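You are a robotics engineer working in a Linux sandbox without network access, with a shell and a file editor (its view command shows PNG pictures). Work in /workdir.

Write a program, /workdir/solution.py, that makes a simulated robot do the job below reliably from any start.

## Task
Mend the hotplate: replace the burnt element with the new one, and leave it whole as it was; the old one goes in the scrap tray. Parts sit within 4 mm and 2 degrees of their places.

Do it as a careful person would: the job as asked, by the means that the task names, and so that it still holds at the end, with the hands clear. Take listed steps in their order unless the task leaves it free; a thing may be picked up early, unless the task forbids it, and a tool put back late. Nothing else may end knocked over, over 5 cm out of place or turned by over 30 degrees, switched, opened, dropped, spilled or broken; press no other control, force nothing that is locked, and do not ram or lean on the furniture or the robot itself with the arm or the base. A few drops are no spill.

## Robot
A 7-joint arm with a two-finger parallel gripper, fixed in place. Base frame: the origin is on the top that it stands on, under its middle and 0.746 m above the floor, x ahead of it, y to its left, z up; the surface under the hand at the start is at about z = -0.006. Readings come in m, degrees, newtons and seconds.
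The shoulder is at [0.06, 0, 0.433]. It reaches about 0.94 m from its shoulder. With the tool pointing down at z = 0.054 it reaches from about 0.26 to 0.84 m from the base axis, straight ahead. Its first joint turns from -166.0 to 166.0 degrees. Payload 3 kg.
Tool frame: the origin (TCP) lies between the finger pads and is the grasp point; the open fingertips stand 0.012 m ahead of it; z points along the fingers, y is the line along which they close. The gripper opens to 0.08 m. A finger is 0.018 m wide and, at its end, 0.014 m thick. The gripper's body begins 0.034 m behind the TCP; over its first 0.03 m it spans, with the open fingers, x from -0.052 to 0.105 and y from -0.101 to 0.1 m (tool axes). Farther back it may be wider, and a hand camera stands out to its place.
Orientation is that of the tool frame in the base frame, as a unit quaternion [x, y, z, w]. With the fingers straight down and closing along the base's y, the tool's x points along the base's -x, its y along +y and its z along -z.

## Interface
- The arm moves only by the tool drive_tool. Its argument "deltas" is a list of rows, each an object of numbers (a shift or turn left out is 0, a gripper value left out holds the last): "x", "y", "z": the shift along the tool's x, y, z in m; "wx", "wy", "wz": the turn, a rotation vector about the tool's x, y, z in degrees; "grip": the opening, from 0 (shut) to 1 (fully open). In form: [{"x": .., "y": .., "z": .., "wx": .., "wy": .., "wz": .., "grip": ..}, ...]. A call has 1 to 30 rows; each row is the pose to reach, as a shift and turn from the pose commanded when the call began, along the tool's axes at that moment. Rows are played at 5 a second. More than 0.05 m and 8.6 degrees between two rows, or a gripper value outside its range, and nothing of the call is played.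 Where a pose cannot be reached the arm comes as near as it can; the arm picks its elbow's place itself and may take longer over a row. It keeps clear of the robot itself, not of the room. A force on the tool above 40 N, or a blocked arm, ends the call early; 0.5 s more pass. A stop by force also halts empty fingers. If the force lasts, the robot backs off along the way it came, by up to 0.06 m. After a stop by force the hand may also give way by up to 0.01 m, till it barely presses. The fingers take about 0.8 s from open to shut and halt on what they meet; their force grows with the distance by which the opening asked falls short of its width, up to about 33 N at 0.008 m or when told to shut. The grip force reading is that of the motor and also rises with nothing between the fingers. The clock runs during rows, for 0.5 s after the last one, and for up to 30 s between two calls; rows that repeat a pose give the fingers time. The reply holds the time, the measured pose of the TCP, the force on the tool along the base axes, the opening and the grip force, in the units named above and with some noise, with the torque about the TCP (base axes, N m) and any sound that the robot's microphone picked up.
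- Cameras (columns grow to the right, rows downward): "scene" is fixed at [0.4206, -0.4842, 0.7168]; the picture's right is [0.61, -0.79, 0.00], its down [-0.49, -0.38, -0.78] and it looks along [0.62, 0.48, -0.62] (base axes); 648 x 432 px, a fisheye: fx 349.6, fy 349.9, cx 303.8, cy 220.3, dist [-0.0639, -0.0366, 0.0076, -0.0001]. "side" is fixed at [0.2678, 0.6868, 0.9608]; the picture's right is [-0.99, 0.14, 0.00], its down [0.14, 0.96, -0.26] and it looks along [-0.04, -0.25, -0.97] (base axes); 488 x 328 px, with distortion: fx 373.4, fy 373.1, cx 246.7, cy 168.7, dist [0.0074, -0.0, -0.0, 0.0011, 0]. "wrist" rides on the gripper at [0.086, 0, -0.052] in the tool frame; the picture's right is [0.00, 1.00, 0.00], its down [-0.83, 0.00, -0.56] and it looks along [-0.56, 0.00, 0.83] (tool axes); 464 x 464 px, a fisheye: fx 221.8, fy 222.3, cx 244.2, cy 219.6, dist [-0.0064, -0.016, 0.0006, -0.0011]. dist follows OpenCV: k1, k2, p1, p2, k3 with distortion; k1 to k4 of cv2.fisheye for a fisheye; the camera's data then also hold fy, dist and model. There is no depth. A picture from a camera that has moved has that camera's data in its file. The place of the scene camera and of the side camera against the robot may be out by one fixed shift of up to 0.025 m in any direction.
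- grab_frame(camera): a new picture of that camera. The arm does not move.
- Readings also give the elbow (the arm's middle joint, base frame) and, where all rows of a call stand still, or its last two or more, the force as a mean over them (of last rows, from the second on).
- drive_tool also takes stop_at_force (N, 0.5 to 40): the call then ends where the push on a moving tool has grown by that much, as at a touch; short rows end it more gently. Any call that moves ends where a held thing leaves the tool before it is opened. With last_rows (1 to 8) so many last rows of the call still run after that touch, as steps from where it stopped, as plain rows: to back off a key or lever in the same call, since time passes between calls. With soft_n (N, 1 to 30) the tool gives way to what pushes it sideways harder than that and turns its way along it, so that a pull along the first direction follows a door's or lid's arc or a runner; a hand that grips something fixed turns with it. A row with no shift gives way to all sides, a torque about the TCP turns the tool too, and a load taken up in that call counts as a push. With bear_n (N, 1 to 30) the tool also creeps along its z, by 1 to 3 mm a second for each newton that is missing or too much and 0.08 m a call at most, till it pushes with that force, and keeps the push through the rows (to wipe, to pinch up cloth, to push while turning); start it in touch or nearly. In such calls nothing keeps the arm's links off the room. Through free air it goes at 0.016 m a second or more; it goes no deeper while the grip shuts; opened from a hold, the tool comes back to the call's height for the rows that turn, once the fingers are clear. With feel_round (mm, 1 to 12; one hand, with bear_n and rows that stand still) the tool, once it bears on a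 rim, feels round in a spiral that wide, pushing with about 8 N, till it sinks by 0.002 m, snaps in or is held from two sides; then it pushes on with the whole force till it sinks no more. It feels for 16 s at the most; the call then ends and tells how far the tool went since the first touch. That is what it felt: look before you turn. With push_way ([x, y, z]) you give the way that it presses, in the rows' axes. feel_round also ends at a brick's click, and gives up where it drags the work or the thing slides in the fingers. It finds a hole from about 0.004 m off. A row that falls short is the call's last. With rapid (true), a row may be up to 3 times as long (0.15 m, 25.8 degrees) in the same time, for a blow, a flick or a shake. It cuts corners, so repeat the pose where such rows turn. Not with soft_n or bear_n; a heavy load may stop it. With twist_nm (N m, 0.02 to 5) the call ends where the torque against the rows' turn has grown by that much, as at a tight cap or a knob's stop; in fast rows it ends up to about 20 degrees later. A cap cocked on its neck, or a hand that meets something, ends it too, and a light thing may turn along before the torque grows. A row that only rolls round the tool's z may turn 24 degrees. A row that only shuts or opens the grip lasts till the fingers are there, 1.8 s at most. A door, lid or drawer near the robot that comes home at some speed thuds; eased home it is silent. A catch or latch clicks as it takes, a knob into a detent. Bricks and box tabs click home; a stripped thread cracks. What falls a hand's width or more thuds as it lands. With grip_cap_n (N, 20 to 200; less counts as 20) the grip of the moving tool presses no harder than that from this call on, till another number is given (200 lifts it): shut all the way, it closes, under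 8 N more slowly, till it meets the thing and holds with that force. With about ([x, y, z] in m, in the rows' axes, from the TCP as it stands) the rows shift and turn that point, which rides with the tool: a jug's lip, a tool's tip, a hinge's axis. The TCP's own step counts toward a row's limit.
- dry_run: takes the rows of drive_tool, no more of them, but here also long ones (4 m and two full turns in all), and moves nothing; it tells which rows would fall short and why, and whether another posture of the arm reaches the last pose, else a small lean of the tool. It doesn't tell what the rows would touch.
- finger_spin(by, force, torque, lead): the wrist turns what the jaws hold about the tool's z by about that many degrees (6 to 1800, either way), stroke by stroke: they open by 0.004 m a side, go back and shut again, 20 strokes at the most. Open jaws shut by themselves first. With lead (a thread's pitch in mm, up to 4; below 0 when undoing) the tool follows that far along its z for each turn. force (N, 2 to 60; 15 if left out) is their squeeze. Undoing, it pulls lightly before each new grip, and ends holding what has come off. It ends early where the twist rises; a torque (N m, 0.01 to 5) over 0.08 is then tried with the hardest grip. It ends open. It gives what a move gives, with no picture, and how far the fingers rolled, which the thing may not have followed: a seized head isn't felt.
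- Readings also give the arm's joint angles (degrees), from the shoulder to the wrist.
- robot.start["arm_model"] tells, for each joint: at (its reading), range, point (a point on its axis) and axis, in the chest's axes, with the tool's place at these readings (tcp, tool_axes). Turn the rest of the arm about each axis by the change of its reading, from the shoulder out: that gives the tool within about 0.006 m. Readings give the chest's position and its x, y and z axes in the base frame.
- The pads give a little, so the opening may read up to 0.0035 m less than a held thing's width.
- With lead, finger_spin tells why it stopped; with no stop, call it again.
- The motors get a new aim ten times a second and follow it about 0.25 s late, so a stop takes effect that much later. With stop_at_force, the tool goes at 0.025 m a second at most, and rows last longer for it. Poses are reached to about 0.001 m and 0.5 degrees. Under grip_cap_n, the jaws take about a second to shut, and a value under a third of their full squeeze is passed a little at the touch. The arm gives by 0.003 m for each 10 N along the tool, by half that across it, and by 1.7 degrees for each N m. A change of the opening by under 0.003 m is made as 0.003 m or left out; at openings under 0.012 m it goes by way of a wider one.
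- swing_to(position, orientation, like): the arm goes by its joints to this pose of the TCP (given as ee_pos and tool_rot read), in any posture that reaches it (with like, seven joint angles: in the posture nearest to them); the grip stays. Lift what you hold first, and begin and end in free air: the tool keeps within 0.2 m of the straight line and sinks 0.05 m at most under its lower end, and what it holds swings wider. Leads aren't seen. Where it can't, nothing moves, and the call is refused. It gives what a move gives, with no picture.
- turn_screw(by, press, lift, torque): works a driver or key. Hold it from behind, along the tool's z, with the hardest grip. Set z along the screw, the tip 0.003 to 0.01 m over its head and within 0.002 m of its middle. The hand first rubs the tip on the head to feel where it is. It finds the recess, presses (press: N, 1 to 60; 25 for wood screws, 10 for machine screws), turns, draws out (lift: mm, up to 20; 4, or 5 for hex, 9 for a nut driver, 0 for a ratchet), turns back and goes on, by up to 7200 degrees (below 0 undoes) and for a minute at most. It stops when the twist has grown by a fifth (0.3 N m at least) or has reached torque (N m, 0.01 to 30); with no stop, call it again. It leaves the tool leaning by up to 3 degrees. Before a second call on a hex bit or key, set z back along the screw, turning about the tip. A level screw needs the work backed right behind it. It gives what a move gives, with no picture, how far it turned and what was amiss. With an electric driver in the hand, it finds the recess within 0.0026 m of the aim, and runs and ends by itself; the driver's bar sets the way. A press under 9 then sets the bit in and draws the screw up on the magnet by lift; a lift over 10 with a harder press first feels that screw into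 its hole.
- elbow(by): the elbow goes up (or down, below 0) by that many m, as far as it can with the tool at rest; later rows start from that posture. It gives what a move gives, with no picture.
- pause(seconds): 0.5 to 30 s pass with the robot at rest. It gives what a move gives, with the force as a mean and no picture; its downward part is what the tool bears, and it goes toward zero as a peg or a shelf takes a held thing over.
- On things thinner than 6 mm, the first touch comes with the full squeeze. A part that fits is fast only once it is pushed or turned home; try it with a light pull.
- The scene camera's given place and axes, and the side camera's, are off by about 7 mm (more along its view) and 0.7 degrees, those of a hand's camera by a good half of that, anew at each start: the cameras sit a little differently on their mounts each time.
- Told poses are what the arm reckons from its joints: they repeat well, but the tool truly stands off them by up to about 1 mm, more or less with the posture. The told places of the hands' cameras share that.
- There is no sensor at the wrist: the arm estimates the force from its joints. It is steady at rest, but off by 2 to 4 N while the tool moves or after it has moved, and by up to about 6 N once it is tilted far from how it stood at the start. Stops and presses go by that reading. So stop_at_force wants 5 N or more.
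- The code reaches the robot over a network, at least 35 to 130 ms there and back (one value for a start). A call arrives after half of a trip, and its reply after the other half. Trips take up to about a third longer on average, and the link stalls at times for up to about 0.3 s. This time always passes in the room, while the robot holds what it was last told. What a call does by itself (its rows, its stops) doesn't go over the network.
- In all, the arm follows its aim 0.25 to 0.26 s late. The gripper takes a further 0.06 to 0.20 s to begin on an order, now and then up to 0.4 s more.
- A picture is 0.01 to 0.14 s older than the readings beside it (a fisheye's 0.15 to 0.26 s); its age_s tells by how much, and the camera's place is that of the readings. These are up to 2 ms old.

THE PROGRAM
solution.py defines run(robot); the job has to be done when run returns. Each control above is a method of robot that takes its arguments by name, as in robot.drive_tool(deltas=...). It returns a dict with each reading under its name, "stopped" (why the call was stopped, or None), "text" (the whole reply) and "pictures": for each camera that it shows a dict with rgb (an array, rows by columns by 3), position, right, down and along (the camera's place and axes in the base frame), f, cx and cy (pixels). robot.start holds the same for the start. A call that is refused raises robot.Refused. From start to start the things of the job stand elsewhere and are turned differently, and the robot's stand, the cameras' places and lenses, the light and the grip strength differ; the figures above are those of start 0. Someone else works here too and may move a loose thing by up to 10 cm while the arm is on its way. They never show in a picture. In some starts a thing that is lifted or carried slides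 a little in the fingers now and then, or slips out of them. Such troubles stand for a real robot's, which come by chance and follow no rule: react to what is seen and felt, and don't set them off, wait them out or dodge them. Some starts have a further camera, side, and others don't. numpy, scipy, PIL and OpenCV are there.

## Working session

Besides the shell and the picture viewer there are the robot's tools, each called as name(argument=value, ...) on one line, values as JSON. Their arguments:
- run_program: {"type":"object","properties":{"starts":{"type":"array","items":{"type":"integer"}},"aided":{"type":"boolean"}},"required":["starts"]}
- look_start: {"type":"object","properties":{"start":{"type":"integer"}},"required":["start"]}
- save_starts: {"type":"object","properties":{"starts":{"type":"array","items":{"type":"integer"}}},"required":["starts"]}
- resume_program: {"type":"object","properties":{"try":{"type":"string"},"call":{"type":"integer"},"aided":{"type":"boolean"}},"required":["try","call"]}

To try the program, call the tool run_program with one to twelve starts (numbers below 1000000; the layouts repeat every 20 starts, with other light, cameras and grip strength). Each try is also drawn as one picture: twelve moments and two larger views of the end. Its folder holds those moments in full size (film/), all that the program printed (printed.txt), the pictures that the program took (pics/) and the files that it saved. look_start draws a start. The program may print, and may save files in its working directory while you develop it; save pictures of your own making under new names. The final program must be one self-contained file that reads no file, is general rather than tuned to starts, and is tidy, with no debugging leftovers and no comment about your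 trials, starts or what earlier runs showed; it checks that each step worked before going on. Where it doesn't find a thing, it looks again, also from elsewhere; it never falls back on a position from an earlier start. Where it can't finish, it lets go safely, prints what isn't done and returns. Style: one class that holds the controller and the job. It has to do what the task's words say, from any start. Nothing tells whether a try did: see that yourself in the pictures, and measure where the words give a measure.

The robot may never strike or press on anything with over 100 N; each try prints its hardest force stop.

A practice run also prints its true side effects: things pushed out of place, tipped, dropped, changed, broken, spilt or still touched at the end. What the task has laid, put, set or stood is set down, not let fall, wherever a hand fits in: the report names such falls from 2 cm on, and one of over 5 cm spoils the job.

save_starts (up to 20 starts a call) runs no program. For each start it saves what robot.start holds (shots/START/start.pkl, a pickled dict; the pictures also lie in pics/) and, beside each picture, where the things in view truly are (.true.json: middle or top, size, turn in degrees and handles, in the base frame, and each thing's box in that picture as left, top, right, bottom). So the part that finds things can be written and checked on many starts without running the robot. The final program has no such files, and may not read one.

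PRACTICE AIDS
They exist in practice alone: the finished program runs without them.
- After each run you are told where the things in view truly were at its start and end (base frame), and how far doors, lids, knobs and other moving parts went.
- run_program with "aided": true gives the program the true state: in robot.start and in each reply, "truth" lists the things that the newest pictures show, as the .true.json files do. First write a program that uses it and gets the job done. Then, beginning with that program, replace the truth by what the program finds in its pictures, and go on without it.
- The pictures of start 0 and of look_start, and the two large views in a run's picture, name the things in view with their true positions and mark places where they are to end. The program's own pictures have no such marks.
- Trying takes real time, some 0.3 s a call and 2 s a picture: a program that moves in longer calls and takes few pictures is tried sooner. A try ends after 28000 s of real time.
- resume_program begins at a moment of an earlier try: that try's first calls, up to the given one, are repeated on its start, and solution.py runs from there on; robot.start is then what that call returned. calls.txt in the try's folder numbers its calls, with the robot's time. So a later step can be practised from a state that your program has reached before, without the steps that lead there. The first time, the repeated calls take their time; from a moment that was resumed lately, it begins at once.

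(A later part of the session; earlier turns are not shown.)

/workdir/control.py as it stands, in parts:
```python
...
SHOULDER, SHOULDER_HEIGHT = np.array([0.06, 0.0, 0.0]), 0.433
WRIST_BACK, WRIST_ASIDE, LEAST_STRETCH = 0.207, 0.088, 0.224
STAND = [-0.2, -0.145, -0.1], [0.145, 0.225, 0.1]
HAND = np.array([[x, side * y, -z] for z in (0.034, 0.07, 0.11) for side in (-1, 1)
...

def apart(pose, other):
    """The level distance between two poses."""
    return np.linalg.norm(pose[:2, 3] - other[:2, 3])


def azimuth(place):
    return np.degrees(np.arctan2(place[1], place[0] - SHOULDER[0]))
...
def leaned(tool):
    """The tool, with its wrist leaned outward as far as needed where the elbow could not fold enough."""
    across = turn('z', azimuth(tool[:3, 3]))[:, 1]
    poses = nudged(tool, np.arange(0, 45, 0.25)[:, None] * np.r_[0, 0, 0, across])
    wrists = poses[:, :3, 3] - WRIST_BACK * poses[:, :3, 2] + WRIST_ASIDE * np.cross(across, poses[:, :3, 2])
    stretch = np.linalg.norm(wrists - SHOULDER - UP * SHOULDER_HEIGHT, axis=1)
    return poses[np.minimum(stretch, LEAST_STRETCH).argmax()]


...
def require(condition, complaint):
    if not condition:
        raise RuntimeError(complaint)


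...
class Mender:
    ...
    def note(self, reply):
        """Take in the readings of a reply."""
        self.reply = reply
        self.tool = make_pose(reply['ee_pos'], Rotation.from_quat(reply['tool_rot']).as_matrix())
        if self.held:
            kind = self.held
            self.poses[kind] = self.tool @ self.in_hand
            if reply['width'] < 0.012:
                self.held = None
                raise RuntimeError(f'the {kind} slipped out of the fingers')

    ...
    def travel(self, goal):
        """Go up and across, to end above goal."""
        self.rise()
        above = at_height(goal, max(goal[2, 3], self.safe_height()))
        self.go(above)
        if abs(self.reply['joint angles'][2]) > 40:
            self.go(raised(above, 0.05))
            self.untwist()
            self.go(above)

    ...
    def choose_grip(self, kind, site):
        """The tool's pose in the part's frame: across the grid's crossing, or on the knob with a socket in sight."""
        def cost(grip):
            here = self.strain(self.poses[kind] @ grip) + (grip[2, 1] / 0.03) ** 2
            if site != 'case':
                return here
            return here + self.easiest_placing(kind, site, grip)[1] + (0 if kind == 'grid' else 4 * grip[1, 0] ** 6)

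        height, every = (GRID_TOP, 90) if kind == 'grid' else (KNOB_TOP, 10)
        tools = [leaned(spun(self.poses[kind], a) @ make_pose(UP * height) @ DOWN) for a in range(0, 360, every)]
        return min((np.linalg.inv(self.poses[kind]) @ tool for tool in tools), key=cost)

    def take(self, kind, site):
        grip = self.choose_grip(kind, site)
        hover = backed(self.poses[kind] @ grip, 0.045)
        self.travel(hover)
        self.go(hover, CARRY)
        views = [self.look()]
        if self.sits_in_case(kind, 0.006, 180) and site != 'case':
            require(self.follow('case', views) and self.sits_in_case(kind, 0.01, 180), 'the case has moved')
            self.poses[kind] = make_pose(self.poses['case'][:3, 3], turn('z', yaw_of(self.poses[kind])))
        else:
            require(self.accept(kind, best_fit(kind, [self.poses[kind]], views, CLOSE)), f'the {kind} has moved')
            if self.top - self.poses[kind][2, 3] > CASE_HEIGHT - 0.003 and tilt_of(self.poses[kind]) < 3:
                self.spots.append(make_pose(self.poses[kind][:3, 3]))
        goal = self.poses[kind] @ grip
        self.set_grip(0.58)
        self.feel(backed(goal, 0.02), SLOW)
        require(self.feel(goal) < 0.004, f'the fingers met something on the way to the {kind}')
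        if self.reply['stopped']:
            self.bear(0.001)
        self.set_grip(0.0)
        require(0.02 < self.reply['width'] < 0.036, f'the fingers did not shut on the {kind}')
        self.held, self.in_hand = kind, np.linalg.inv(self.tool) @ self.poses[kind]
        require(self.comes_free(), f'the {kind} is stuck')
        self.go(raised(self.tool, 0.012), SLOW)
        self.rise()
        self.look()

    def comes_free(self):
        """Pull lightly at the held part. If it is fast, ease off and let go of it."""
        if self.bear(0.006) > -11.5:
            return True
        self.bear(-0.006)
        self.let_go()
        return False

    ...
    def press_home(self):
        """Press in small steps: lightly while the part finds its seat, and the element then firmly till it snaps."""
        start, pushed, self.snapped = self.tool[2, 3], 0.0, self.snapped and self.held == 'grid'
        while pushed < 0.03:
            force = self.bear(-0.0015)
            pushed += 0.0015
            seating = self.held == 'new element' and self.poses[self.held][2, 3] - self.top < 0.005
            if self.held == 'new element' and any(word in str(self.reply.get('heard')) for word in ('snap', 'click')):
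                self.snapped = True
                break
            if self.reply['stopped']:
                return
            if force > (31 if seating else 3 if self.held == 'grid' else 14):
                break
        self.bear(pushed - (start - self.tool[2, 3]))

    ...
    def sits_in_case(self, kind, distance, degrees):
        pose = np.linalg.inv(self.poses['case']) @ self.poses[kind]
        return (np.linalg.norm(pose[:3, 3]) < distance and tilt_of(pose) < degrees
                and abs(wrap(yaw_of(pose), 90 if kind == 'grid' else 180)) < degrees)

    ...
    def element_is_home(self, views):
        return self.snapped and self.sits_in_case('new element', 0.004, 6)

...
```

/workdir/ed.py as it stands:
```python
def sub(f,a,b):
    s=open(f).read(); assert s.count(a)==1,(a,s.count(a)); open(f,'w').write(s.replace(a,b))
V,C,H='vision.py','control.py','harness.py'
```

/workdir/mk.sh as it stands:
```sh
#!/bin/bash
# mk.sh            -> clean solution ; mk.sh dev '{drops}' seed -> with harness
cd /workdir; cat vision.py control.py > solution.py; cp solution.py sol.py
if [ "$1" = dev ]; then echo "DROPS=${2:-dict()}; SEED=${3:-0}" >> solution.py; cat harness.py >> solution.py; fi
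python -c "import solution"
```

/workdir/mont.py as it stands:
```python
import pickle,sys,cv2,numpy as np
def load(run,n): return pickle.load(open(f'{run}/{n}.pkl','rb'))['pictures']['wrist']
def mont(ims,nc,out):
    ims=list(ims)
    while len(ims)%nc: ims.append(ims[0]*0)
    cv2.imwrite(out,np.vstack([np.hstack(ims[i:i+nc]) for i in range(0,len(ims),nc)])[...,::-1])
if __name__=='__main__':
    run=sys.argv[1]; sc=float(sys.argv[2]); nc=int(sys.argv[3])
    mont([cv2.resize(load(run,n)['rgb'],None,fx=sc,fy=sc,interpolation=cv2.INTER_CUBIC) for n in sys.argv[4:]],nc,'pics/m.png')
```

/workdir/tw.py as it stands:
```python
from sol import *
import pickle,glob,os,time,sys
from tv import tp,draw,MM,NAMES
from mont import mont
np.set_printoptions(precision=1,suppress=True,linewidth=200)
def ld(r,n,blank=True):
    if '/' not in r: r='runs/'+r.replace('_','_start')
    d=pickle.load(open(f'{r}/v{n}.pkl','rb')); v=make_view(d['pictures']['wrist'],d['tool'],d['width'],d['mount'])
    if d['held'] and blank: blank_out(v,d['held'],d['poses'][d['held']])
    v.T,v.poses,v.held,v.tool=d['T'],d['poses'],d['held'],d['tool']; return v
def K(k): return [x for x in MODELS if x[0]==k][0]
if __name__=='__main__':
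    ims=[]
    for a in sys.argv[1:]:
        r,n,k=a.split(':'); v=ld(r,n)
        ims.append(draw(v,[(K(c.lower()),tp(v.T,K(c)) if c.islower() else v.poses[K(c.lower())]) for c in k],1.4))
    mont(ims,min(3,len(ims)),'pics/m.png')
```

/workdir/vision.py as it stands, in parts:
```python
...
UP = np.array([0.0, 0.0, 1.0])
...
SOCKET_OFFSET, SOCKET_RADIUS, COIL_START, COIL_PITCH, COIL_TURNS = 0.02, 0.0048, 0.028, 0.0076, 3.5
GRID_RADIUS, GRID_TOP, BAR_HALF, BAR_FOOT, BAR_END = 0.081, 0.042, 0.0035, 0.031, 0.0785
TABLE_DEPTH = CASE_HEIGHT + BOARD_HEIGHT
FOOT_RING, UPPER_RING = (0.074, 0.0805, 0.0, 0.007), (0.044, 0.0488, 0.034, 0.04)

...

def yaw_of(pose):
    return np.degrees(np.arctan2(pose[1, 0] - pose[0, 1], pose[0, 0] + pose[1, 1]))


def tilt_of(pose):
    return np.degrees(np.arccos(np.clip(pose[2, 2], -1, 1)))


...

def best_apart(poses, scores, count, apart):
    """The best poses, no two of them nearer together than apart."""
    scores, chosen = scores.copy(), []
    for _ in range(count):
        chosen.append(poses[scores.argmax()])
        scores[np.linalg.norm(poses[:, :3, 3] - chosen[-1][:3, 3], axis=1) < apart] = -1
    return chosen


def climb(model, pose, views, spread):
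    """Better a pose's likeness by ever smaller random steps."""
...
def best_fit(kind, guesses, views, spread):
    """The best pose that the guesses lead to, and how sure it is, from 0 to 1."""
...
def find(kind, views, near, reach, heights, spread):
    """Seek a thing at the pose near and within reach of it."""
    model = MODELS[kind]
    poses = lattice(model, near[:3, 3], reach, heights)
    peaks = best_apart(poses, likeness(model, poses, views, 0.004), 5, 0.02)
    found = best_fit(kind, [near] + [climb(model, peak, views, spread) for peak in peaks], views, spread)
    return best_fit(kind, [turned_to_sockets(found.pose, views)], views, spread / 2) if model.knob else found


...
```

```bash
cd /workdir && for s in 15 19 4 5; do echo == $s; grep -B4 -A4 '^Try' runs/016_start$s/log.txt | cut -c1-200; grep -h 'UNTW\|shut\|survey' runs/016_start$s/log.txt; done; cat > st.py <<'EOF'
import sys,glob,re,numpy as np,collections
np.set_printoptions(precision=2,suppress=True,linewidth=200)
D=collections.defaultdict(list); snaps=[]; pulls=collections.defaultdict(list)
for f in sorted(sum((glob.glob(f'runs/{a}*/log.txt') for a in sys.argv[1:]),[])):
    n=0
    for l in open(f):
        m=re.match(r'look (\d+)',l)
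        if m: n=m[1]
        m=re.match(r'  accept (.*) (True|False) (\S+) err \[(.*)\] yaw (\S+) tilt (\S+)/',l)
        if m: D[m[1]].append([float(m[3]),*map(float,m[4].split()),float(m[5]),float(m[6])])
        m2=re.match(r'look .*\d (\D+) err \[(.*)\] yaw (\S+) tilt (\S+)/(\S+) sure (\S+)',l)
        if m2: D['held '+m2[1]].append([float(m2[6]),*map(float,m2[2].split()),float(m2[3]),float(m2[4])-float(m2[5])])
        if m or m2:
            k=m[1] if m else 'held '+m2[1]; r=D[k][-1]
            if r[0]<.48 or np.hypot(*r[1:3])>(4 if 'burnt' in k else 2.5) or abs(r[3])>4 or abs(r[4])>(90 if 'burnt' in k else 2): print(f[5:-8],n,l.strip()[:130])
        m=re.match(r'  HEARD \S+ snap \[.*, (.*)\]',l)
        if m: snaps.append(float(m[1]))
for k,v in D.items():
    v=np.array(v); v=v[(v[:,0]>.38)&(np.hypot(v[:,1],v[:,2])<8)]; print(k.ljust(20),len(v),'mean',v.mean(0),'sd',v.std(0))
print('snaps',snaps)
EOF
python st.py 016 011
```

```text
== 15
look 32 t 255.5 roll 80 j35 15 -10  
  accept grid True 0.84 err [-0.3  0.1  1.5] yaw -0.0 tilt 0.0/0
look 33 t 261.8 roll 27 j35 0 -10  
  accept grid False 0.0 err [88.8 28.6  1.1] yaw 0.9 tilt 0.7/0
Trying to put the grid back: the grid has moved
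look 34 t 268.2 roll 0 j35 4 -4  
look 35 t 273.2 roll 80 j35 15 -10  
  accept grid True 0.84 err [-0.2  1.1  0.9] yaw 0.2 tilt 0.0/0
look 36 t 279.6 roll 17 j35 -7 -20  
  UNTWIST [-35.5, -16.9, 40.3, 171.2, 24.2, 27.7, 33.9] [-3.5, -14.0, 0.9, 172.1, 0.2, 25.4, 50.0] None
survey err [-0.4 -0.3  0.3] yaw 0.2 tilt 0.0/0 [ 1.6 -0.1 -0.9 -1.1  1.6 -0.9] 6
  shut 0.0289 [0.8, 1.1, 0.5] clear 0.065 [-0.1, 19.4, -5.4, 168.6, -12.6, -8.2, -43.8]
  shut 0.0252 [-2.7, -0.2, 7.7] clear 0.049 [8.9, 26.8, -22.0, 162.4, -52.4, -12.2, 10.4]
  UNTWIST [-31.3, 15.7, 50.6, 142.0, -25.1, 30.3, -62.0] [25.3, 9.5, -2.9, 142.9, 0.0, 27.7, -80.0] None
  UNTWIST [-8.6, -22.0, -55.6, 170.3, -35.0, 33.6, 23.0] [-54.5, -14.8, 1.0, 172.0, 1.1, 28.7, -1.4] None
  shut 0.0252 [0.3, 1.1, 0.6] clear 0.031 [-63.2, 38.9, 4.4, 159.6, 9.0, -19.0, -0.4]
  UNTWIST [-2.8, -2.5, 58.3, 158.7, 5.7, 22.4, -4.2] [49.4, -1.3, 5.0, 158.8, 0.5, 22.3, -0.5] None
  shut 0.0289 [0.9, 0.5, 2.4] clear 0.013 [69.6, 37.2, -8.1, 158.4, -17.8, -16.1, -0.6]
== 19
look 24 t 155.4 roll 80 j35 -21 -4  
  accept new element True 0.95 err [ 1.8 -0.9  1.8] yaw -0.2 tilt 0.0/0
look 25 t 160.0 roll 65 j35 7 23  
  accept new element False 0.04 err [-30.   67.2   6.1] yaw -3.7 tilt 1.9/0
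Trying to fit the new element: the new element has moved
look 26 t 165.9 roll 80 j35 -21 -4  
look 27 t 170.6 roll 0 j35 -14 -2  
  accept new element True 0.83 err [1.2 0.5 1.2] yaw 5.4 tilt 0.1/0
look 28 t 179.3 roll 127 j35 41 61  
survey err [ 1.1 -0.4  1.2] yaw -0.1 tilt 0.0/0 [ 0.1 -1.7  5.3 -0.2  1.4 -0.4] 11
  shut 0.0288 [-1.1, 0.3, -1.3] clear 0.065 [19.8, 24.2, 1.1, 149.4, -5.3, 6.1, -31.6]
  shut 0.0251 [0.0, 1.8, -0.8] clear 0.048 [19.7, 27.6, 1.1, 148.1, -5.1, 4.6, -22.5]
  shut 0.0251 [-0.3, 1.0, 10.5] clear 0.037 [-36.5, 47.2, 29.9, 162.9, 41.6, -33.1, -163.5]
  UNTWIST [84.3, 4.3, -60.8, 152.9, 9.3, 25.2, -6.9] [24.5, 2.0, -2.6, 153.1, 0.3, 24.8, -0.3] None
  shut 0.0289 [1.4, 0.2, -1.2] clear 0.053 [57.8, 37.2, -3.0, 146.0, -26.5, -3.8, -5.3]
== 4
  accept case True 0.72 err [-0.4  0.4 -0.7] yaw 0.3 tilt 0.0/0
  accept burnt element True 0.63 err [-0.2  0.9  0. ] yaw 0.3 tilt 0.0/0
look 18 t 111.0 roll 32 j35 -6 9  
  accept case True 0.96 err [-28.5 -26.   -0.4] yaw 0.1 tilt 0.0/0
Trying to put the burnt element in the tray: the case has moved
look 19 t 116.3 roll 0 j35 -13 12  
look 20 t 121.0 roll 80 j35 2 -1  
  accept case True 0.73 err [-0.3  0.4 -0.6] yaw 0.3 tilt 0.0/0
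  accept burnt element True 0.64 err [-0.   0.8  0.1] yaw 0.3 tilt 0.1/0
  UNTWIST [12.4, -25.1, -44.1, 140.9, -20.1, 59.2, -18.2] [-28.0, -18.1, -5.9, 141.7, -2.4, 56.3, -32.2] None
  UNTWIST [-45.8, 22.0, 54.3, 137.1, -32.8, 33.8, -106.7] [2.8, 12.3, 8.2, 138.7, -3.3, 29.3, -127.6] None
survey err [-0.3  0.7  0.1] yaw 0.2 tilt 0.0/0 [ 4.4  0.3  5.1  0.6 -0.3 -0.9] 16
  shut 0.0289 [0.4, 0.3, 4.1] clear 0.064 [16.5, 31.8, -3.3, 134.5, 8.0, 13.5, -37.1]
  shut 0.0252 [1.8, -1.5, 0.6] clear 0.049 [20.5, 34.6, -6.0, 133.0, 15.5, 13.1, -22.8]
  shut 0.0252 [2.4, 3.4, 0.6] clear 0.036 [-20.0, 40.5, 11.2, 149.7, 38.0, -12.7, 17.0]
  shut 0.0291 [0.4, 0.2, 0.4] clear 0.052 [38.4, 39.7, -0.2, 141.0, -25.9, -0.9, -9.7]
== 5
  UNTWIST [11.0, -24.6, -41.4, 141.0, -18.6, 59.2, -17.9] [-38.6, -18.5, 5.6, 141.6, 2.3, 56.6, -34.6] None
survey err [-0.3 -0.2  0.3] yaw -0.1 tilt 0.0/0 [ 1.   6.3 -1.8 -1.4  0.   0.2] 17
  shut 0.0288 [0.6, 0.2, 0.1] clear 0.064 [-64.7, 30.7, 12.1, 136.1, -23.2, 14.6, -17.6]
  UNTWIST [-74.7, -0.3, 58.6, 156.3, 0.8, 23.7, -80.9] [-74.6, -0.2, 58.5, 156.2, 0.4, 23.7, -80.6] None
  shut 0.0251 [-1.4, -2.1, 1.5] clear 0.049 [-62.6, 33.0, 10.0, 135.1, -23.3, 13.2, -8.4]
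  shut 0.0251 [-0.7, -0.5, 0.1] clear 0.044 [-79.4, 38.7, -3.2, 162.1, -6.7, -20.5, -124.3]
  shut 0.0288 [-1.1, -0.4, 0.4] clear 0.052 [-15.6, 37.3, 0.8, 146.4, 6.9, -3.8, -37.8]
016_start15 33 accept grid False 0.0 err [88.8 28.6  1.1] yaw 0.9 tilt 0.7/0
016_start19 25 accept new element False 0.04 err [-30.   67.2   6.1] yaw -3.7 tilt 1.9/0
016_start19 27 accept new element True 0.83 err [1.2 0.5 1.2] yaw 5.4 tilt 0.1/0
016_start4 18 accept case True 0.96 err [-28.5 -26.   -0.4] yaw 0.1 tilt 0.0/0
016_start5 24 accept new element True 0.86 err [ 1.  -1.1  0.3] yaw -3.6 tilt 0.0/0
case                 54 mean [ 0.85 -0.15  0.13  0.01  0.05  0.  ] sd [0.12 0.44 0.51 0.48 0.19 0.02]
grid                 26 mean [0.74 0.07 0.47 1.16 0.02 0.05] sd [0.11 0.59 0.48 0.57 0.17 0.08]
held grid            26 mean [0.68 0.43 0.48 0.81 0.07 0.19] sd [0.04 0.52 0.5  0.61 0.29 0.21]
burnt element        11 mean [ 0.72  0.57  0.47  0.65 -0.72  0.62] sd [0.13 0.98 0.55 0.62 2.83 1.07]
held burnt element   10 mean [ 0.82  0.53  0.56 -0.14 -0.04  0.11] sd [0.04 0.65 0.63 0.47 0.7  0.24]
tray                 10 mean [ 0.79  0.49  0.22  0.28 -0.13  0.01] sd [0.11 0.63 0.84 0.85 0.17 0.03]
new element          16 mean [0.9  0.33 0.14 0.61 0.1  0.19] sd [0.06 0.66 0.7  0.73 1.67 0.15]
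held new element     17 mean [ 0.89  0.24  0.21  0.16  0.24 -0.06] sd [0.05 0.38 0.73 0.6  0.7  0.56]
snaps [22.9, -5.4, -1.9, 20.4, 23.3]
```

```bash
cd /workdir && for s in 15 19; do echo == $s; grep -B4 -A16 'snap' runs/016_start$s/log.txt | cut -c1-160;  done; cat runs/016_start19/printed.txt | head; python tw.py 016_4:18:c 016_19:27:n 016_5:24:n
```

```text
== 15
  accept case True 0.98 err [ 0.  -0.3 -0.4] yaw 0.3 tilt 0.0/0
look 28 t 218.5 roll 65 j35 -9 -20 new element err [0.2 0.7 0.5] yaw -0.5 tilt 0.3/1 sure 0.90
  accept case True 0.98 err [-0.  -0.3 -0.4] yaw 0.3 tilt 0.0/0
  STOP 223.8 stopped in row 20: the force on the tool changed by as much as was asked; t [0.3582, -0.0123, 0.09]
  HEARD 225.5 snap [-0.4, 2.6, -5.4]
  bear -1.5 [-0.4, 2.6, -5.4] z 26.7
  bear 0.3 [-2.3, 1.2, 2.6] z 26.8
look 29 t 235.7 roll 80 j35 22 3  
look 30 t 240.7 roll 0 j35 22 0  
  accept case True 0.75 err [ 0.2  0.1 -0.5] yaw 0.3 tilt 0.0/0
  accept new element True 0.88 err [-0.2 -0.   0.6] yaw -1.1 tilt 0.3/0
  UNTWIST [-2.8, -2.5, 58.3, 158.7, 5.7, 22.4, -4.2] [49.4, -1.3, 5.0, 158.8, 0.5, 22.3, -0.5] None
look 31 t 250.5 roll 0 j35 4 -3  
look 32 t 255.5 roll 80 j35 15 -10  
  accept grid True 0.84 err [-0.3  0.1  1.5] yaw -0.0 tilt 0.0/0
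look 33 t 261.8 roll 27 j35 0 -10  
  accept grid False 0.0 err [88.8 28.6  1.1] yaw 0.9 tilt 0.7/0
Trying to put the grid back: the grid has moved
look 34 t 268.2 roll 0 j35 4 -4  
look 35 t 273.2 roll 80 j35 15 -10  
  accept grid True 0.84 err [-0.2  1.1  0.9] yaw 0.2 tilt 0.0/0
== 19
look 31 t 203.4 roll 15 j35 -24 50 new element err [ 0.6 -0.3  1. ] yaw 0.7 tilt 0.2/0 sure 0.93
  accept case True 0.9 err [ 0.4 -0.1  0.5] yaw -0.0 tilt 0.1/0
  STOP 208.7 stopped in row 21: the force on the tool changed by as much as was asked; t [0.4476, 0.1569, 0.093]
  bear -1.5 [0.5, -0.7, 1.5] z 27.8
  HEARD 211.8 snap [3.3, -0.3, -1.9]
  bear -1.5 [3.3, -0.3, -1.9] z 26.7
  bear 1.7 [0.2, -0.8, -1.8] z 26.7
  UNTWIST [84.3, 4.3, -60.8, 152.9, 9.3, 25.2, -6.9] [24.5, 2.0, -2.6, 153.1, 0.3, 24.8, -0.3] None
look 32 t 225.3 roll 0 j35 -2 2  
look 33 t 230.0 roll 80 j35 12 -8  
  accept case True 0.63 err [ 0.4 -0.6  0.8] yaw -0.1 tilt 0.0/0
  accept new element True 0.84 err [ 1.3 -0.1  1.4] yaw 0.1 tilt 0.2/0
look 34 t 234.4 roll 80 j35 27 -18  
look 35 t 239.0 roll 0 j35 15 -10  
  accept grid True 0.8 err [1.2 0.5 2. ] yaw -0.1 tilt 0.2/0
look 36 t 244.0 roll 28 j35 3 -26  
  accept grid True 0.8 err [1.  0.5 1.4] yaw -0.2 tilt 0.3/0
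  shut 0.0289 [1.4, 0.2, -1.2] clear 0.053 [57.8, 37.2, -3.0, 146.0, -26.5, -3.8, -5.3]
  bear 6.0 [0.2, 0.7, -7.3] z -20.2
look 37 t 260.6 roll 27 j35 16 -18 grid err [0.7 1.2 1.7] yaw 0.2 tilt 0.3/0 sure 0.70
look 38 t 264.6 roll 36 j35 8 -8 grid err [1.3 0.  1.5] yaw 0.2 tilt 0.3/0 sure 0.65
Trying to fit the new element: the new element has moved x1
The hotplate is mended. x1
```

View /workdir/pics/m.png

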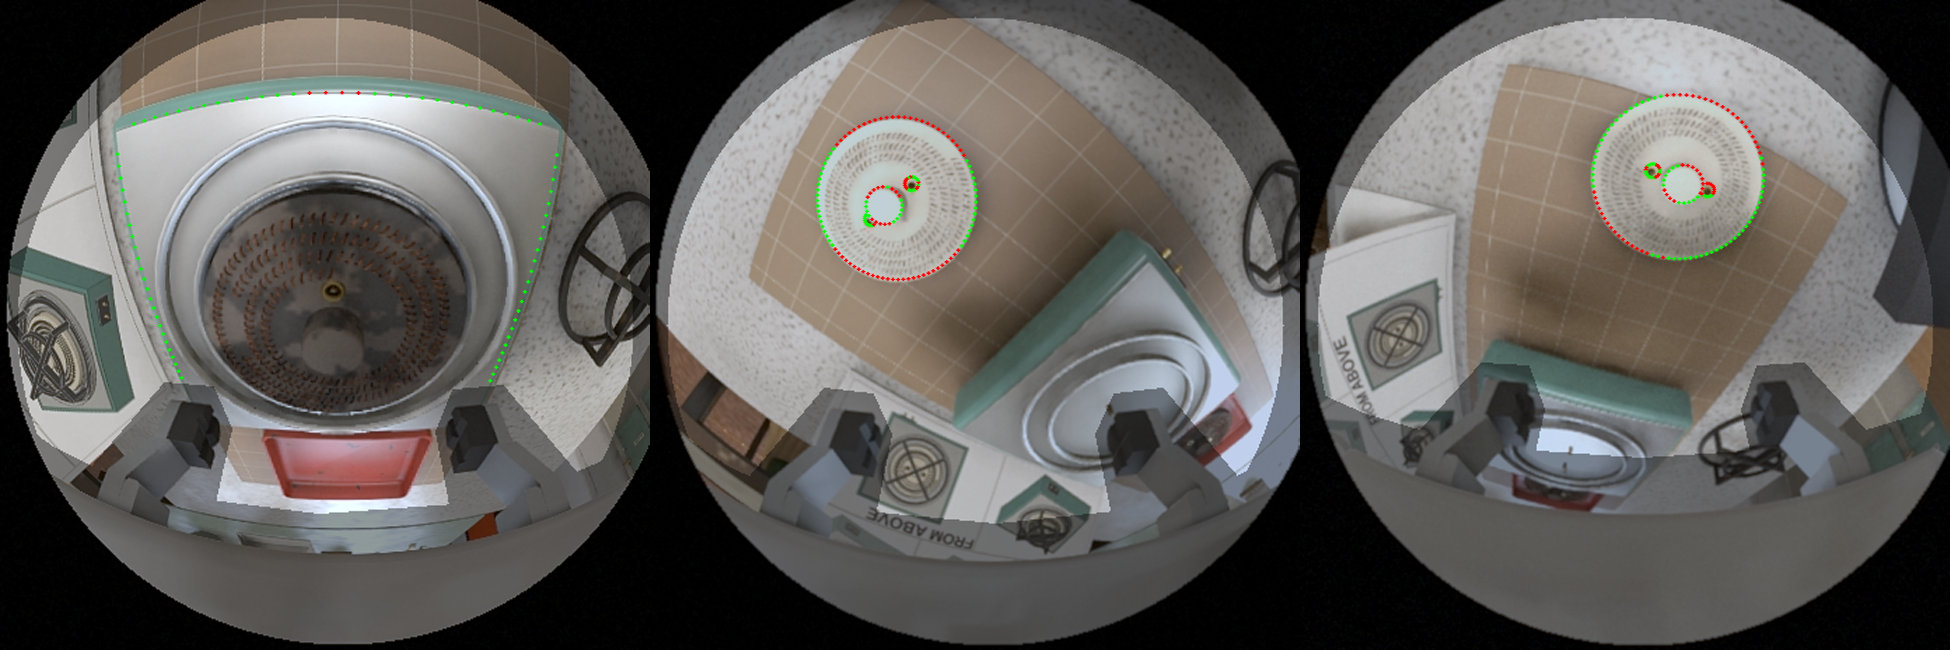

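```bash
cd /workdir && python - <<'EOF'
from ed import *
sub(V,'''    """Seek a thing at the pose near and within reach of it."""
''','''    """Seek a thing within reach of the pose near. It counts as moved only where another place fits clearly better."""
''')
sub(V,'''    found = best_fit(kind, [near] + [climb(model, peak, views, spread) for peak in peaks], views, spread)
''','''    stayed = best_fit(kind, [near], views, spread)
    moved = best_fit(kind, [climb(model, peak, views, spread) for peak in peaks], views, spread)
    found = moved if moved.sure > stayed.sure * (1.15 if apart(moved.pose, stayed.pose) > 0.015 else 1) else stayed
''')
ap='''def apart(pose, other):
    """The level distance between two poses."""
    return np.linalg.norm(pose[:2, 3] - other[:2, 3])


'''
sub(C,ap,''); sub(V,'def yaw_of(',ap+'def yaw_of(')
sub(V,'''def best_apart(poses, scores, count, apart):
    """The best poses, no two of them nearer together than apart."""''','''def best_apart(poses, scores, count, gap):
    """The best poses, no two of them nearer together than gap."""''')
sub(V,"axis=1) < apart]","axis=1) < gap]")
sub(V,"0.081, 0.042, 0.0035, 0.031, 0.0785","0.081, 0.043, 0.0035, 0.032, 0.0785")
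sub(V,"(0.074, 0.0805, 0.0, 0.007), (0.044, 0.0488, 0.034, 0.04)","(0.074, 0.0805, 0.0005, 0.008), (0.044, 0.0488, 0.035, 0.041)")
sub(C,"(GRID_TOP, 90) if","(GRID_TOP - 0.001, 90) if")
sub(C,'''where the elbow could not fold enough."""''','''where elbow or wrist could not fold enough."""''')
sub(C,'''    stretch = np.linalg.norm(wrists - SHOULDER - UP * SHOULDER_HEIGHT, axis=1)
    return poses[np.minimum(stretch, LEAST_STRETCH).argmax()]
''','''    spans = wrists - SHOULDER - UP * SHOULDER_HEIGHT
    stretch = np.linalg.norm(spans, axis=1)
    bend = np.degrees(np.arccos((spans * poses[:, :3, 2]).sum(1) / stretch))
    return poses[np.minimum(stretch / LEAST_STRETCH, bend / LEAST_BEND).clip(0, 1).argmax()]
''')
sub(C,"WRIST_BACK, WRIST_ASIDE, LEAST_STRETCH = 0.207, 0.088, 0.224\n","""WRIST_BACK, WRIST_ASIDE = 0.207, 0.088    # from the tool to the middle of the wrist
LEAST_STRETCH, LEAST_BEND = 0.224, 39     # of the line from shoulder to wrist: its length, its angle with the tool
""")
sub(C,"[2]) > 40:","[2]) > 30:")
sub(C,'''        if self.held:
            kind = self.held
''','''        if self.held == 'new element' and 'snap' in str(reply.get('heard')):
            self.snapped = True
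        if self.held:
            kind = self.held
''')
sub(C,'''        start, pushed, self.snapped = self.tool[2, 3], 0.0, self.snapped and self.held == 'grid'
        while pushed < 0.03:
''','''        start, pushed = self.tool[2, 3], 0.0
        while pushed < 0.03 and not (self.held == 'new element' and self.snapped):
''')
sub(C,'''            if self.held == 'new element' and any(word in str(self.reply.get('heard')) for word in ('snap', 'click')):
                self.snapped = True
                break
''','')
sub(C,'''        require(self.comes_free(), f'the {kind} is stuck')
''','''        require(self.comes_free(), f'the {kind} is stuck')
        self.snapped = self.snapped and kind != 'new element'
''')
sub(C,"return (np.linalg.norm(pose[:3, 3]) < distance and tilt_of(pose) < degrees","return (np.linalg.norm(pose[:3, 3] * [1, 1, 0.7]) < distance and tilt_of(pose) < degrees")
sub(C,"0.004, 6)","0.004, 10)")
EOF
./mk.sh dev
```

```text
(no output)
```

run_program(starts=[1,2,3,6,7,9,11,12,13,14,16,17], aided=true)

```text
start 1: the program ran to its end; ended at 296 s after 186 calls; force stops 0; side effects: none; picture: runs/017_start1/film.png
truly, at the start (base frame, m): pan grid middle [0.315, -0.347, 0.081], turned 168.0 degrees; new element middle [0.048, -0.347, 0.015], turned 101.0 degrees; burnt element middle [0.315, -0.347, 0.073], turned 168.0 degrees; hotplate scrap top [0.547, -0.387, 0.006], turned 168.0 degrees; hotplate case middle [0.316, -0.341, 0.036], turned 168.0 degrees; brown board middle [0.316, -0.342, -0.003], turned 168.0 degrees; hotplate leaflet middle [0.246, -0.605, 0.125], turned 168.0 degrees; scrap tray middle [0.547, -0.387, 0.016], turned 168.0 degrees
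truly, at the end (base frame, m): pan grid middle [0.315, -0.347, 0.081], turned 168.0 degrees; new element middle [0.315, -0.347, 0.073], turned 168.0 degrees; burnt element middle [0.546, -0.388, 0.019], turned -178.0 degrees; hotplate scrap top [0.547, -0.387, 0.006], turned 168.0 degrees; hotplate case middle [0.317, -0.341, 0.036], turned 168.0 degrees; brown board middle [0.316, -0.342, -0.003], turned 168.0 degrees; hotplate leaflet middle [0.246, -0.605, 0.125], turned 168.0 degrees; scrap tray middle [0.547, -0.387, 0.016], turned 168.0 degrees
The hotplate is mended. x1

start 2: the program ran to its end; ended at 326 s after 198 calls; force stops 0; side effects: none; picture: runs/017_start2/film.png
truly, at the start (base frame, m): pan grid middle [0.382, 0.332, 0.087], turned 5.0 degrees; new element middle [0.647, 0.306, 0.021], turned -87.0 degrees; burnt element middle [0.382, 0.332, 0.08], turned 5.0 degrees; hotplate scrap top [0.149, 0.299, 0.012], turned 5.0 degrees; hotplate case middle [0.383, 0.326, 0.042], turned 5.0 degrees; brown board middle [0.383, 0.327, 0.003], turned 5.0 degrees
truly, at the end (base frame, m): pan grid middle [0.381, 0.332, 0.087], turned 6.0 degrees; new element middle [0.382, 0.332, 0.08], turned 5.0 degrees; burnt element middle [0.15, 0.3, 0.025], turned 174.0 degrees; hotplate scrap top [0.149, 0.3, 0.012], turned 5.0 degrees; hotplate case middle [0.383, 0.326, 0.042], turned 5.0 degrees; brown board middle [0.383, 0.327, 0.003], turned 5.0 degrees; hotplate leaflet middle [0.342, 0.586, 0.132], turned 5.0 degrees; scrap tray middle [0.149, 0.3, 0.022], turned 5.0 degrees
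Trying to put the grid back: the grid has moved x1
The hotplate is mended. x1

start 3: the program ran to its end; ended at 329 s after 199 calls; force stops 0; side effects: none; picture: runs/017_start3/film.png
truly, at the start (base frame, m): pan grid middle [0.519, 0.117, 0.081], turned -137.0 degrees; new element middle [0.36, -0.059, 0.015], turned -52.0 degrees; burnt element middle [0.519, 0.117, 0.073], turned -137.0 degrees; hotplate scrap top [0.684, 0.284, 0.005], turned -137.0 degrees; hotplate case middle [0.515, 0.121, 0.036], turned -137.0 degrees; brown board middle [0.515, 0.12, -0.003], turned -137.0 degrees; hotplate leaflet middle [0.723, -0.047, 0.125], turned -137.0 degrees; scrap tray middle [0.684, 0.284, 0.015], turned -137.0 degrees
truly, at the end (base frame, m): pan grid middle [0.518, 0.117, 0.081], turned -137.0 degrees; new element middle [0.519, 0.117, 0.073], turned -137.0 degrees; burnt element middle [0.684, 0.285, 0.019], turned -92.0 degrees; hotplate scrap top [0.684, 0.284, 0.005], turned -137.0 degrees; hotplate case middle [0.515, 0.121, 0.036], turned -137.0 degrees; brown board middle [0.515, 0.12, -0.003], turned -137.0 degrees; hotplate leaflet middle [0.723, -0.047, 0.125], turned -137.0 degrees; scrap tray middle [0.684, 0.284, 0.015], turned -137.0 degrees
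Trying to put the grid back: the grid has moved x1
The hotplate is mended. x1

start 6: the program ran to its end; ended at 315 s after 197 calls; force stops 0; side effects: none; picture: runs/017_start6/film.png
truly, at the start (base frame, m): pan grid middle [0.501, 0.083, 0.088], turned -140.0 degrees; new element middle [0.327, -0.136, 0.022], turned 3.0 degrees; burnt element middle [0.501, 0.083, 0.08], turned -140.0 degrees; hotplate scrap top [0.675, 0.242, 0.012], turned -140.0 degrees; hotplate leaflet middle [0.665, -0.112, 0.132], turned -140.0 degrees; hotplate case middle [0.498, 0.087, 0.043], turned -140.0 degrees; brown board middle [0.498, 0.087, 0.004], turned -140.0 degrees; gherkin middle [0.862, -0.23, 0.168], turned 30.0 degrees; gherkin middle [0.874, -0.256, 0.17], turned 70.0 degrees; open gherkin jar middle [0.882, -0.237, 0.179], turned -50.0 degrees
truly, at the end (base frame, m): pan grid middle [0.501, 0.082, 0.088], turned -140.0 degrees; new element middle [0.502, 0.083, 0.08], turned -140.0 degrees; burnt element middle [0.675, 0.242, 0.026], turned -110.0 degrees; hotplate scrap top [0.675, 0.242, 0.012], turned -140.0 degrees; hotplate case middle [0.498, 0.087, 0.043], turned -140.0 degrees; brown board middle [0.498, 0.087, 0.004], turned -140.0 degrees; hotplate leaflet middle [0.665, -0.112, 0.132], turned -140.0 degrees; scrap tray middle [0.675, 0.242, 0.022], turned -140.0 degrees
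Trying to take the grid off: the grid slipped out of the fingers x1
Trying to fit the new element: the new element has moved x1
The hotplate is mended. x1

start 7: the program ran to its end; ended at 297 s after 186 calls; force stops 0; side effects: none; picture: runs/017_start7/film.png
truly, at the start (base frame, m): pan grid middle [0.453, 0.167, 0.087], turned -174.0 degrees; new element middle [0.252, 0.259, 0.021], turned 179.0 degrees; burnt element middle [0.453, 0.167, 0.079], turned -174.0 degrees; hotplate scrap top [0.686, 0.201, 0.011], turned -174.0 degrees; hotplate leaflet middle [0.48, -0.086, 0.131], turned -174.0 degrees; gherkin middle [0.577, -0.294, 0.167], turned -4.0 degrees; gherkin middle [0.606, -0.3, 0.166], turned -44.0 degrees; open gherkin jar middle [0.588, -0.311, 0.178], turned -84.0 degrees; gherkin middle [0.571, -0.323, 0.169], turned 36.0 degrees; gherkin middle [0.6, -0.328, 0.164], turned -84.0 degrees; hotplate case middle [0.453, 0.173, 0.042], turned -174.0 degrees; tin lid middle [0.541, -0.437, 0.122], turned -84.0 degrees; brown board middle [0.453, 0.172, 0.003], turned -174.0 degrees
truly, at the end (base frame, m): pan grid middle [0.454, 0.166, 0.087], turned -174.0 degrees; new element middle [0.453, 0.167, 0.079], turned -174.0 degrees; burnt element middle [0.687, 0.201, 0.025], turned -175.0 degrees; hotplate scrap top [0.686, 0.202, 0.011], turned -174.0 degrees; hotplate case middle [0.453, 0.173, 0.042], turned -174.0 degrees; brown board middle [0.453, 0.172, 0.003], turned -174.0 degrees; hotplate leaflet middle [0.48, -0.086, 0.131], turned -174.0 degrees; scrap tray middle [0.686, 0.202, 0.021], turned -174.0 degrees
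The hotplate is mended. x1

start 9: the program ran to its end; ended at 326 s after 187 calls; force stops 0; side effects: none; picture: runs/017_start9/film.png
truly, at the start (base frame, m): pan grid middle [0.443, 0.25, 0.084], turned 6.0 degrees; new element middle [0.731, 0.329, 0.018], turned -161.0 degrees; burnt element middle [0.443, 0.25, 0.076], turned 6.0 degrees; hotplate scrap top [0.211, 0.217, 0.009], turned 6.0 degrees; hotplate leaflet middle [0.41, 0.508, 0.128], turned 4.0 degrees; gherkin middle [0.322, 0.712, 0.165], turned 176.0 degrees; gherkin middle [0.293, 0.717, 0.163], turned 136.0 degrees; open gherkin jar middle [0.31, 0.729, 0.175], turned 96.0 degrees; gherkin middle [0.327, 0.741, 0.166], turned -144.0 degrees; gherkin middle [0.299, 0.746, 0.162], turned 96.0 degrees; scrap tray middle [0.211, 0.217, 0.019], turned 6.0 degrees; hotplate case middle [0.444, 0.245, 0.039], turned 6.0 degrees; brown board middle [0.444, 0.245, 0.0], turned 6.0 degrees; tin lid middle [0.358, 0.855, 0.12], turned 96.0 degrees
truly, at the end (base frame, m): pan grid middle [0.444, 0.25, 0.084], turned 6.0 degrees; new element middle [0.444, 0.25, 0.076], turned 5.0 degrees; burnt element middle [0.212, 0.217, 0.022], turned 133.0 degrees; hotplate scrap top [0.211, 0.217, 0.009], turned 6.0 degrees; hotplate case middle [0.444, 0.245, 0.039], turned 6.0 degrees; brown board middle [0.444, 0.245, 0.0], turned 6.0 degrees; hotplate leaflet middle [0.41, 0.508, 0.128], turned 4.0 degrees; scrap tray middle [0.211, 0.217, 0.019], turned 6.0 degrees
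The hotplate is mended. x1

start 11: the program ran to its end; ended at 327 s after 201 calls; force stops 0; side effects: none; picture: runs/017_start11/film.png
truly, at the start (base frame, m): pan grid middle [0.533, 0.132, 0.085], turned -136.0 degrees; new element middle [0.341, -0.043, 0.019], turned -123.0 degrees; burnt element middle [0.533, 0.132, 0.077], turned -136.0 degrees; hotplate scrap top [0.695, 0.303, 0.01], turned -136.0 degrees
truly, at the end (base frame, m): pan grid middle [0.533, 0.132, 0.085], turned -136.0 degrees; new element middle [0.533, 0.132, 0.077], turned -136.0 degrees; burnt element middle [0.696, 0.303, 0.023], turned -107.0 degrees; hotplate scrap top [0.695, 0.303, 0.01], turned -136.0 degrees; hotplate case middle [0.529, 0.136, 0.04], turned -136.0 degrees; brown board middle [0.53, 0.136, 0.001], turned -136.0 degrees; hotplate leaflet middle [0.716, -0.051, 0.129], turned -134.0 degrees; scrap tray middle [0.695, 0.303, 0.02], turned -136.0 degrees
Trying to fit the new element: the new element slipped out of the fingers x1
The hotplate is mended. x1

start 12: the program ran to its end; ended at 294 s after 181 calls; force stops 0; side effects: none; picture: runs/017_start12/film.png
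truly, at the start (base frame, m): pan grid middle [0.479, 0.192, 0.088], turned -129.0 degrees; new element middle [0.336, 0.061, 0.022], turned 147.0 degrees; burnt element middle [0.479, 0.192, 0.08], turned -129.0 degrees; hotplate scrap top [0.619, 0.381, 0.012], turned -129.0 degrees; hotplate case middle [0.474, 0.195, 0.043], turned -129.0 degrees
truly, at the end (base frame, m): pan grid middle [0.479, 0.191, 0.088], turned -129.0 degrees; new element middle [0.479, 0.192, 0.08], turned -129.0 degrees; burnt element middle [0.62, 0.38, 0.026], turned -100.0 degrees; hotplate scrap top [0.619, 0.381, 0.012], turned -129.0 degrees; hotplate case middle [0.475, 0.195, 0.043], turned -129.0 degrees; brown board middle [0.475, 0.195, 0.004], turned -129.0 degrees; hotplate leaflet middle [0.677, 0.031, 0.132], turned -129.0 degrees; scrap tray middle [0.619, 0.381, 0.022], turned -129.0 degrees
The hotplate is mended. x1

start 13: the program ran to its end; ended at 417 s after 250 calls; force stops 0; side effects: none; picture: runs/017_start13/film.png
truly, at the start (base frame, m): pan grid middle [0.208, 0.435, 0.083], turned -121.0 degrees; new element middle [0.02, 0.318, 0.017], turned 62.0 degrees; burnt element middle [0.208, 0.435, 0.075], turned -121.0 degrees; hotplate scrap top [0.32, 0.642, 0.008], turned -121.0 degrees; hotplate case middle [0.204, 0.438, 0.038], turned -121.0 degrees; brown board middle [0.204, 0.437, -0.001], turned -121.0 degrees
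truly, at the end (base frame, m): pan grid middle [0.208, 0.434, 0.083], turned -121.0 degrees; new element middle [0.208, 0.435, 0.075], turned -120.0 degrees; burnt element middle [0.322, 0.641, 0.021], turned -115.0 degrees; hotplate scrap top [0.32, 0.642, 0.008], turned -121.0 degrees; hotplate case middle [0.204, 0.437, 0.038], turned -121.0 degrees; brown board middle [0.204, 0.437, -0.001], turned -121.0 degrees; hotplate leaflet middle [0.423, 0.289, 0.127], turned -121.0 degrees; scrap tray middle [0.32, 0.642, 0.018], turned -121.0 degrees
Trying to put the burnt element in the tray: the burnt element slipped out of the fingers x1
Trying to fit the new element: the new element slipped out of the fingers x2
The hotplate is mended. x1

start 14: the program ran to its end; ended at 303 s after 186 calls; force stops 0; side effects: none; picture: runs/017_start14/film.png
truly, at the start (base frame, m): pan grid middle [0.536, 0.176, 0.08], turned -13.0 degrees; new element middle [0.77, 0.062, 0.014], turned -105.0 degrees; burnt element middle [0.536, 0.176, 0.072], turned -13.0 degrees; hotplate scrap top [0.305, 0.221, 0.005], turned -13.0 degrees
truly, at the end (base frame, m): pan grid middle [0.536, 0.176, 0.08], turned -13.0 degrees; new element middle [0.536, 0.176, 0.072], turned -14.0 degrees; burnt element middle [0.305, 0.221, 0.018], turned 8.0 degrees; hotplate scrap top [0.305, 0.221, 0.005], turned -13.0 degrees; hotplate case middle [0.535, 0.171, 0.035], turned -14.0 degrees; brown board middle [0.535, 0.171, -0.004], turned -13.0 degrees; hotplate leaflet middle [0.604, 0.428, 0.124], turned -14.0 degrees; scrap tray middle [0.305, 0.221, 0.015], turned -13.0 degrees
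The hotplate is mended. x1

start 16: the program ran to its end; ended at 381 s after 242 calls; force stops 0; side effects: none; picture: runs/017_start16/film.png
truly, at the start (base frame, m): pan grid middle [0.479, 0.16, 0.086], turned -130.0 degrees; new element middle [0.369, -0.071, 0.02], turned -150.0 degrees; burnt element middle [0.479, 0.16, 0.078], turned -130.0 degrees; hotplate scrap top [0.623, 0.346, 0.01], turned -130.0 degrees; hotplate case middle [0.475, 0.164, 0.041], turned -130.0 degrees
truly, at the end (base frame, m): pan grid middle [0.48, 0.16, 0.086], turned -130.0 degrees; new element middle [0.479, 0.16, 0.078], turned -131.0 degrees; burnt element middle [0.624, 0.345, 0.024], turned -100.0 degrees; hotplate scrap top [0.623, 0.346, 0.01], turned -130.0 degrees; hotplate case middle [0.475, 0.164, 0.041], turned -130.0 degrees; brown board middle [0.475, 0.163, 0.002], turned -130.0 degrees; hotplate leaflet middle [0.674, -0.004, 0.13], turned -130.0 degrees; scrap tray middle [0.623, 0.346, 0.02], turned -130.0 degrees
Trying to fit the new element: the new element slipped out of the fingers x2
Trying to put the grid back: the grid has moved x1
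The hotplate is mended. x1

start 17: the program ran to its end; ended at 343 s after 203 calls; force stops 0; side effects: none; picture: runs/017_start17/film.png
truly, at the start (base frame, m): pan grid middle [0.477, 0.134, 0.08], turned -141.0 degrees; new element middle [0.319, -0.064, 0.014], turned -80.0 degrees; burnt element middle [0.477, 0.134, 0.072], turned -141.0 degrees; hotplate scrap top [0.654, 0.289, 0.004], turned -141.0 degrees; seamer head middle [0.624, -0.532, 0.337], slid to 0.0 (shut 0.0, open 0.076); seaming roller middle [0.669, -0.565, 0.315], turned to 0.0 degrees (shut 0.0, open 360.0); hotplate leaflet middle [0.669, -0.041, 0.124], turned -141.0 degrees; jar seamer crank middle [0.711, -0.553, 0.321], turned to 0.0 degrees (shut 0.0, open 360.0)
truly, at the end (base frame, m): pan grid middle [0.477, 0.134, 0.08], turned -141.0 degrees; new element middle [0.477, 0.134, 0.072], turned -142.0 degrees; burnt element middle [0.654, 0.289, 0.018], turned -126.0 degrees; hotplate scrap top [0.654, 0.289, 0.004], turned -141.0 degrees; hotplate case middle [0.474, 0.138, 0.035], turned -141.0 degrees; brown board middle [0.474, 0.138, -0.004], turned -141.0 degrees; hotplate leaflet middle [0.669, -0.041, 0.124], turned -141.0 degrees; scrap tray middle [0.654, 0.289, 0.014], turned -141.0 degrees
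truly, parts that move: seamer head slides from 0 (shut) to 76 (open) mm: 0 at the start, 0 to 0 on the way, 0 at the end; seaming roller turns from 0 (shut) to 360 (open) degrees: 0 at the start, 0 to 0 on the way, 0 at the end; jar seamer crank turns from 0 (shut) to 360 (open) degrees: 0 at the start, 0 to 0 on the way, 0 at the end
The hotplate is mended. x1
```

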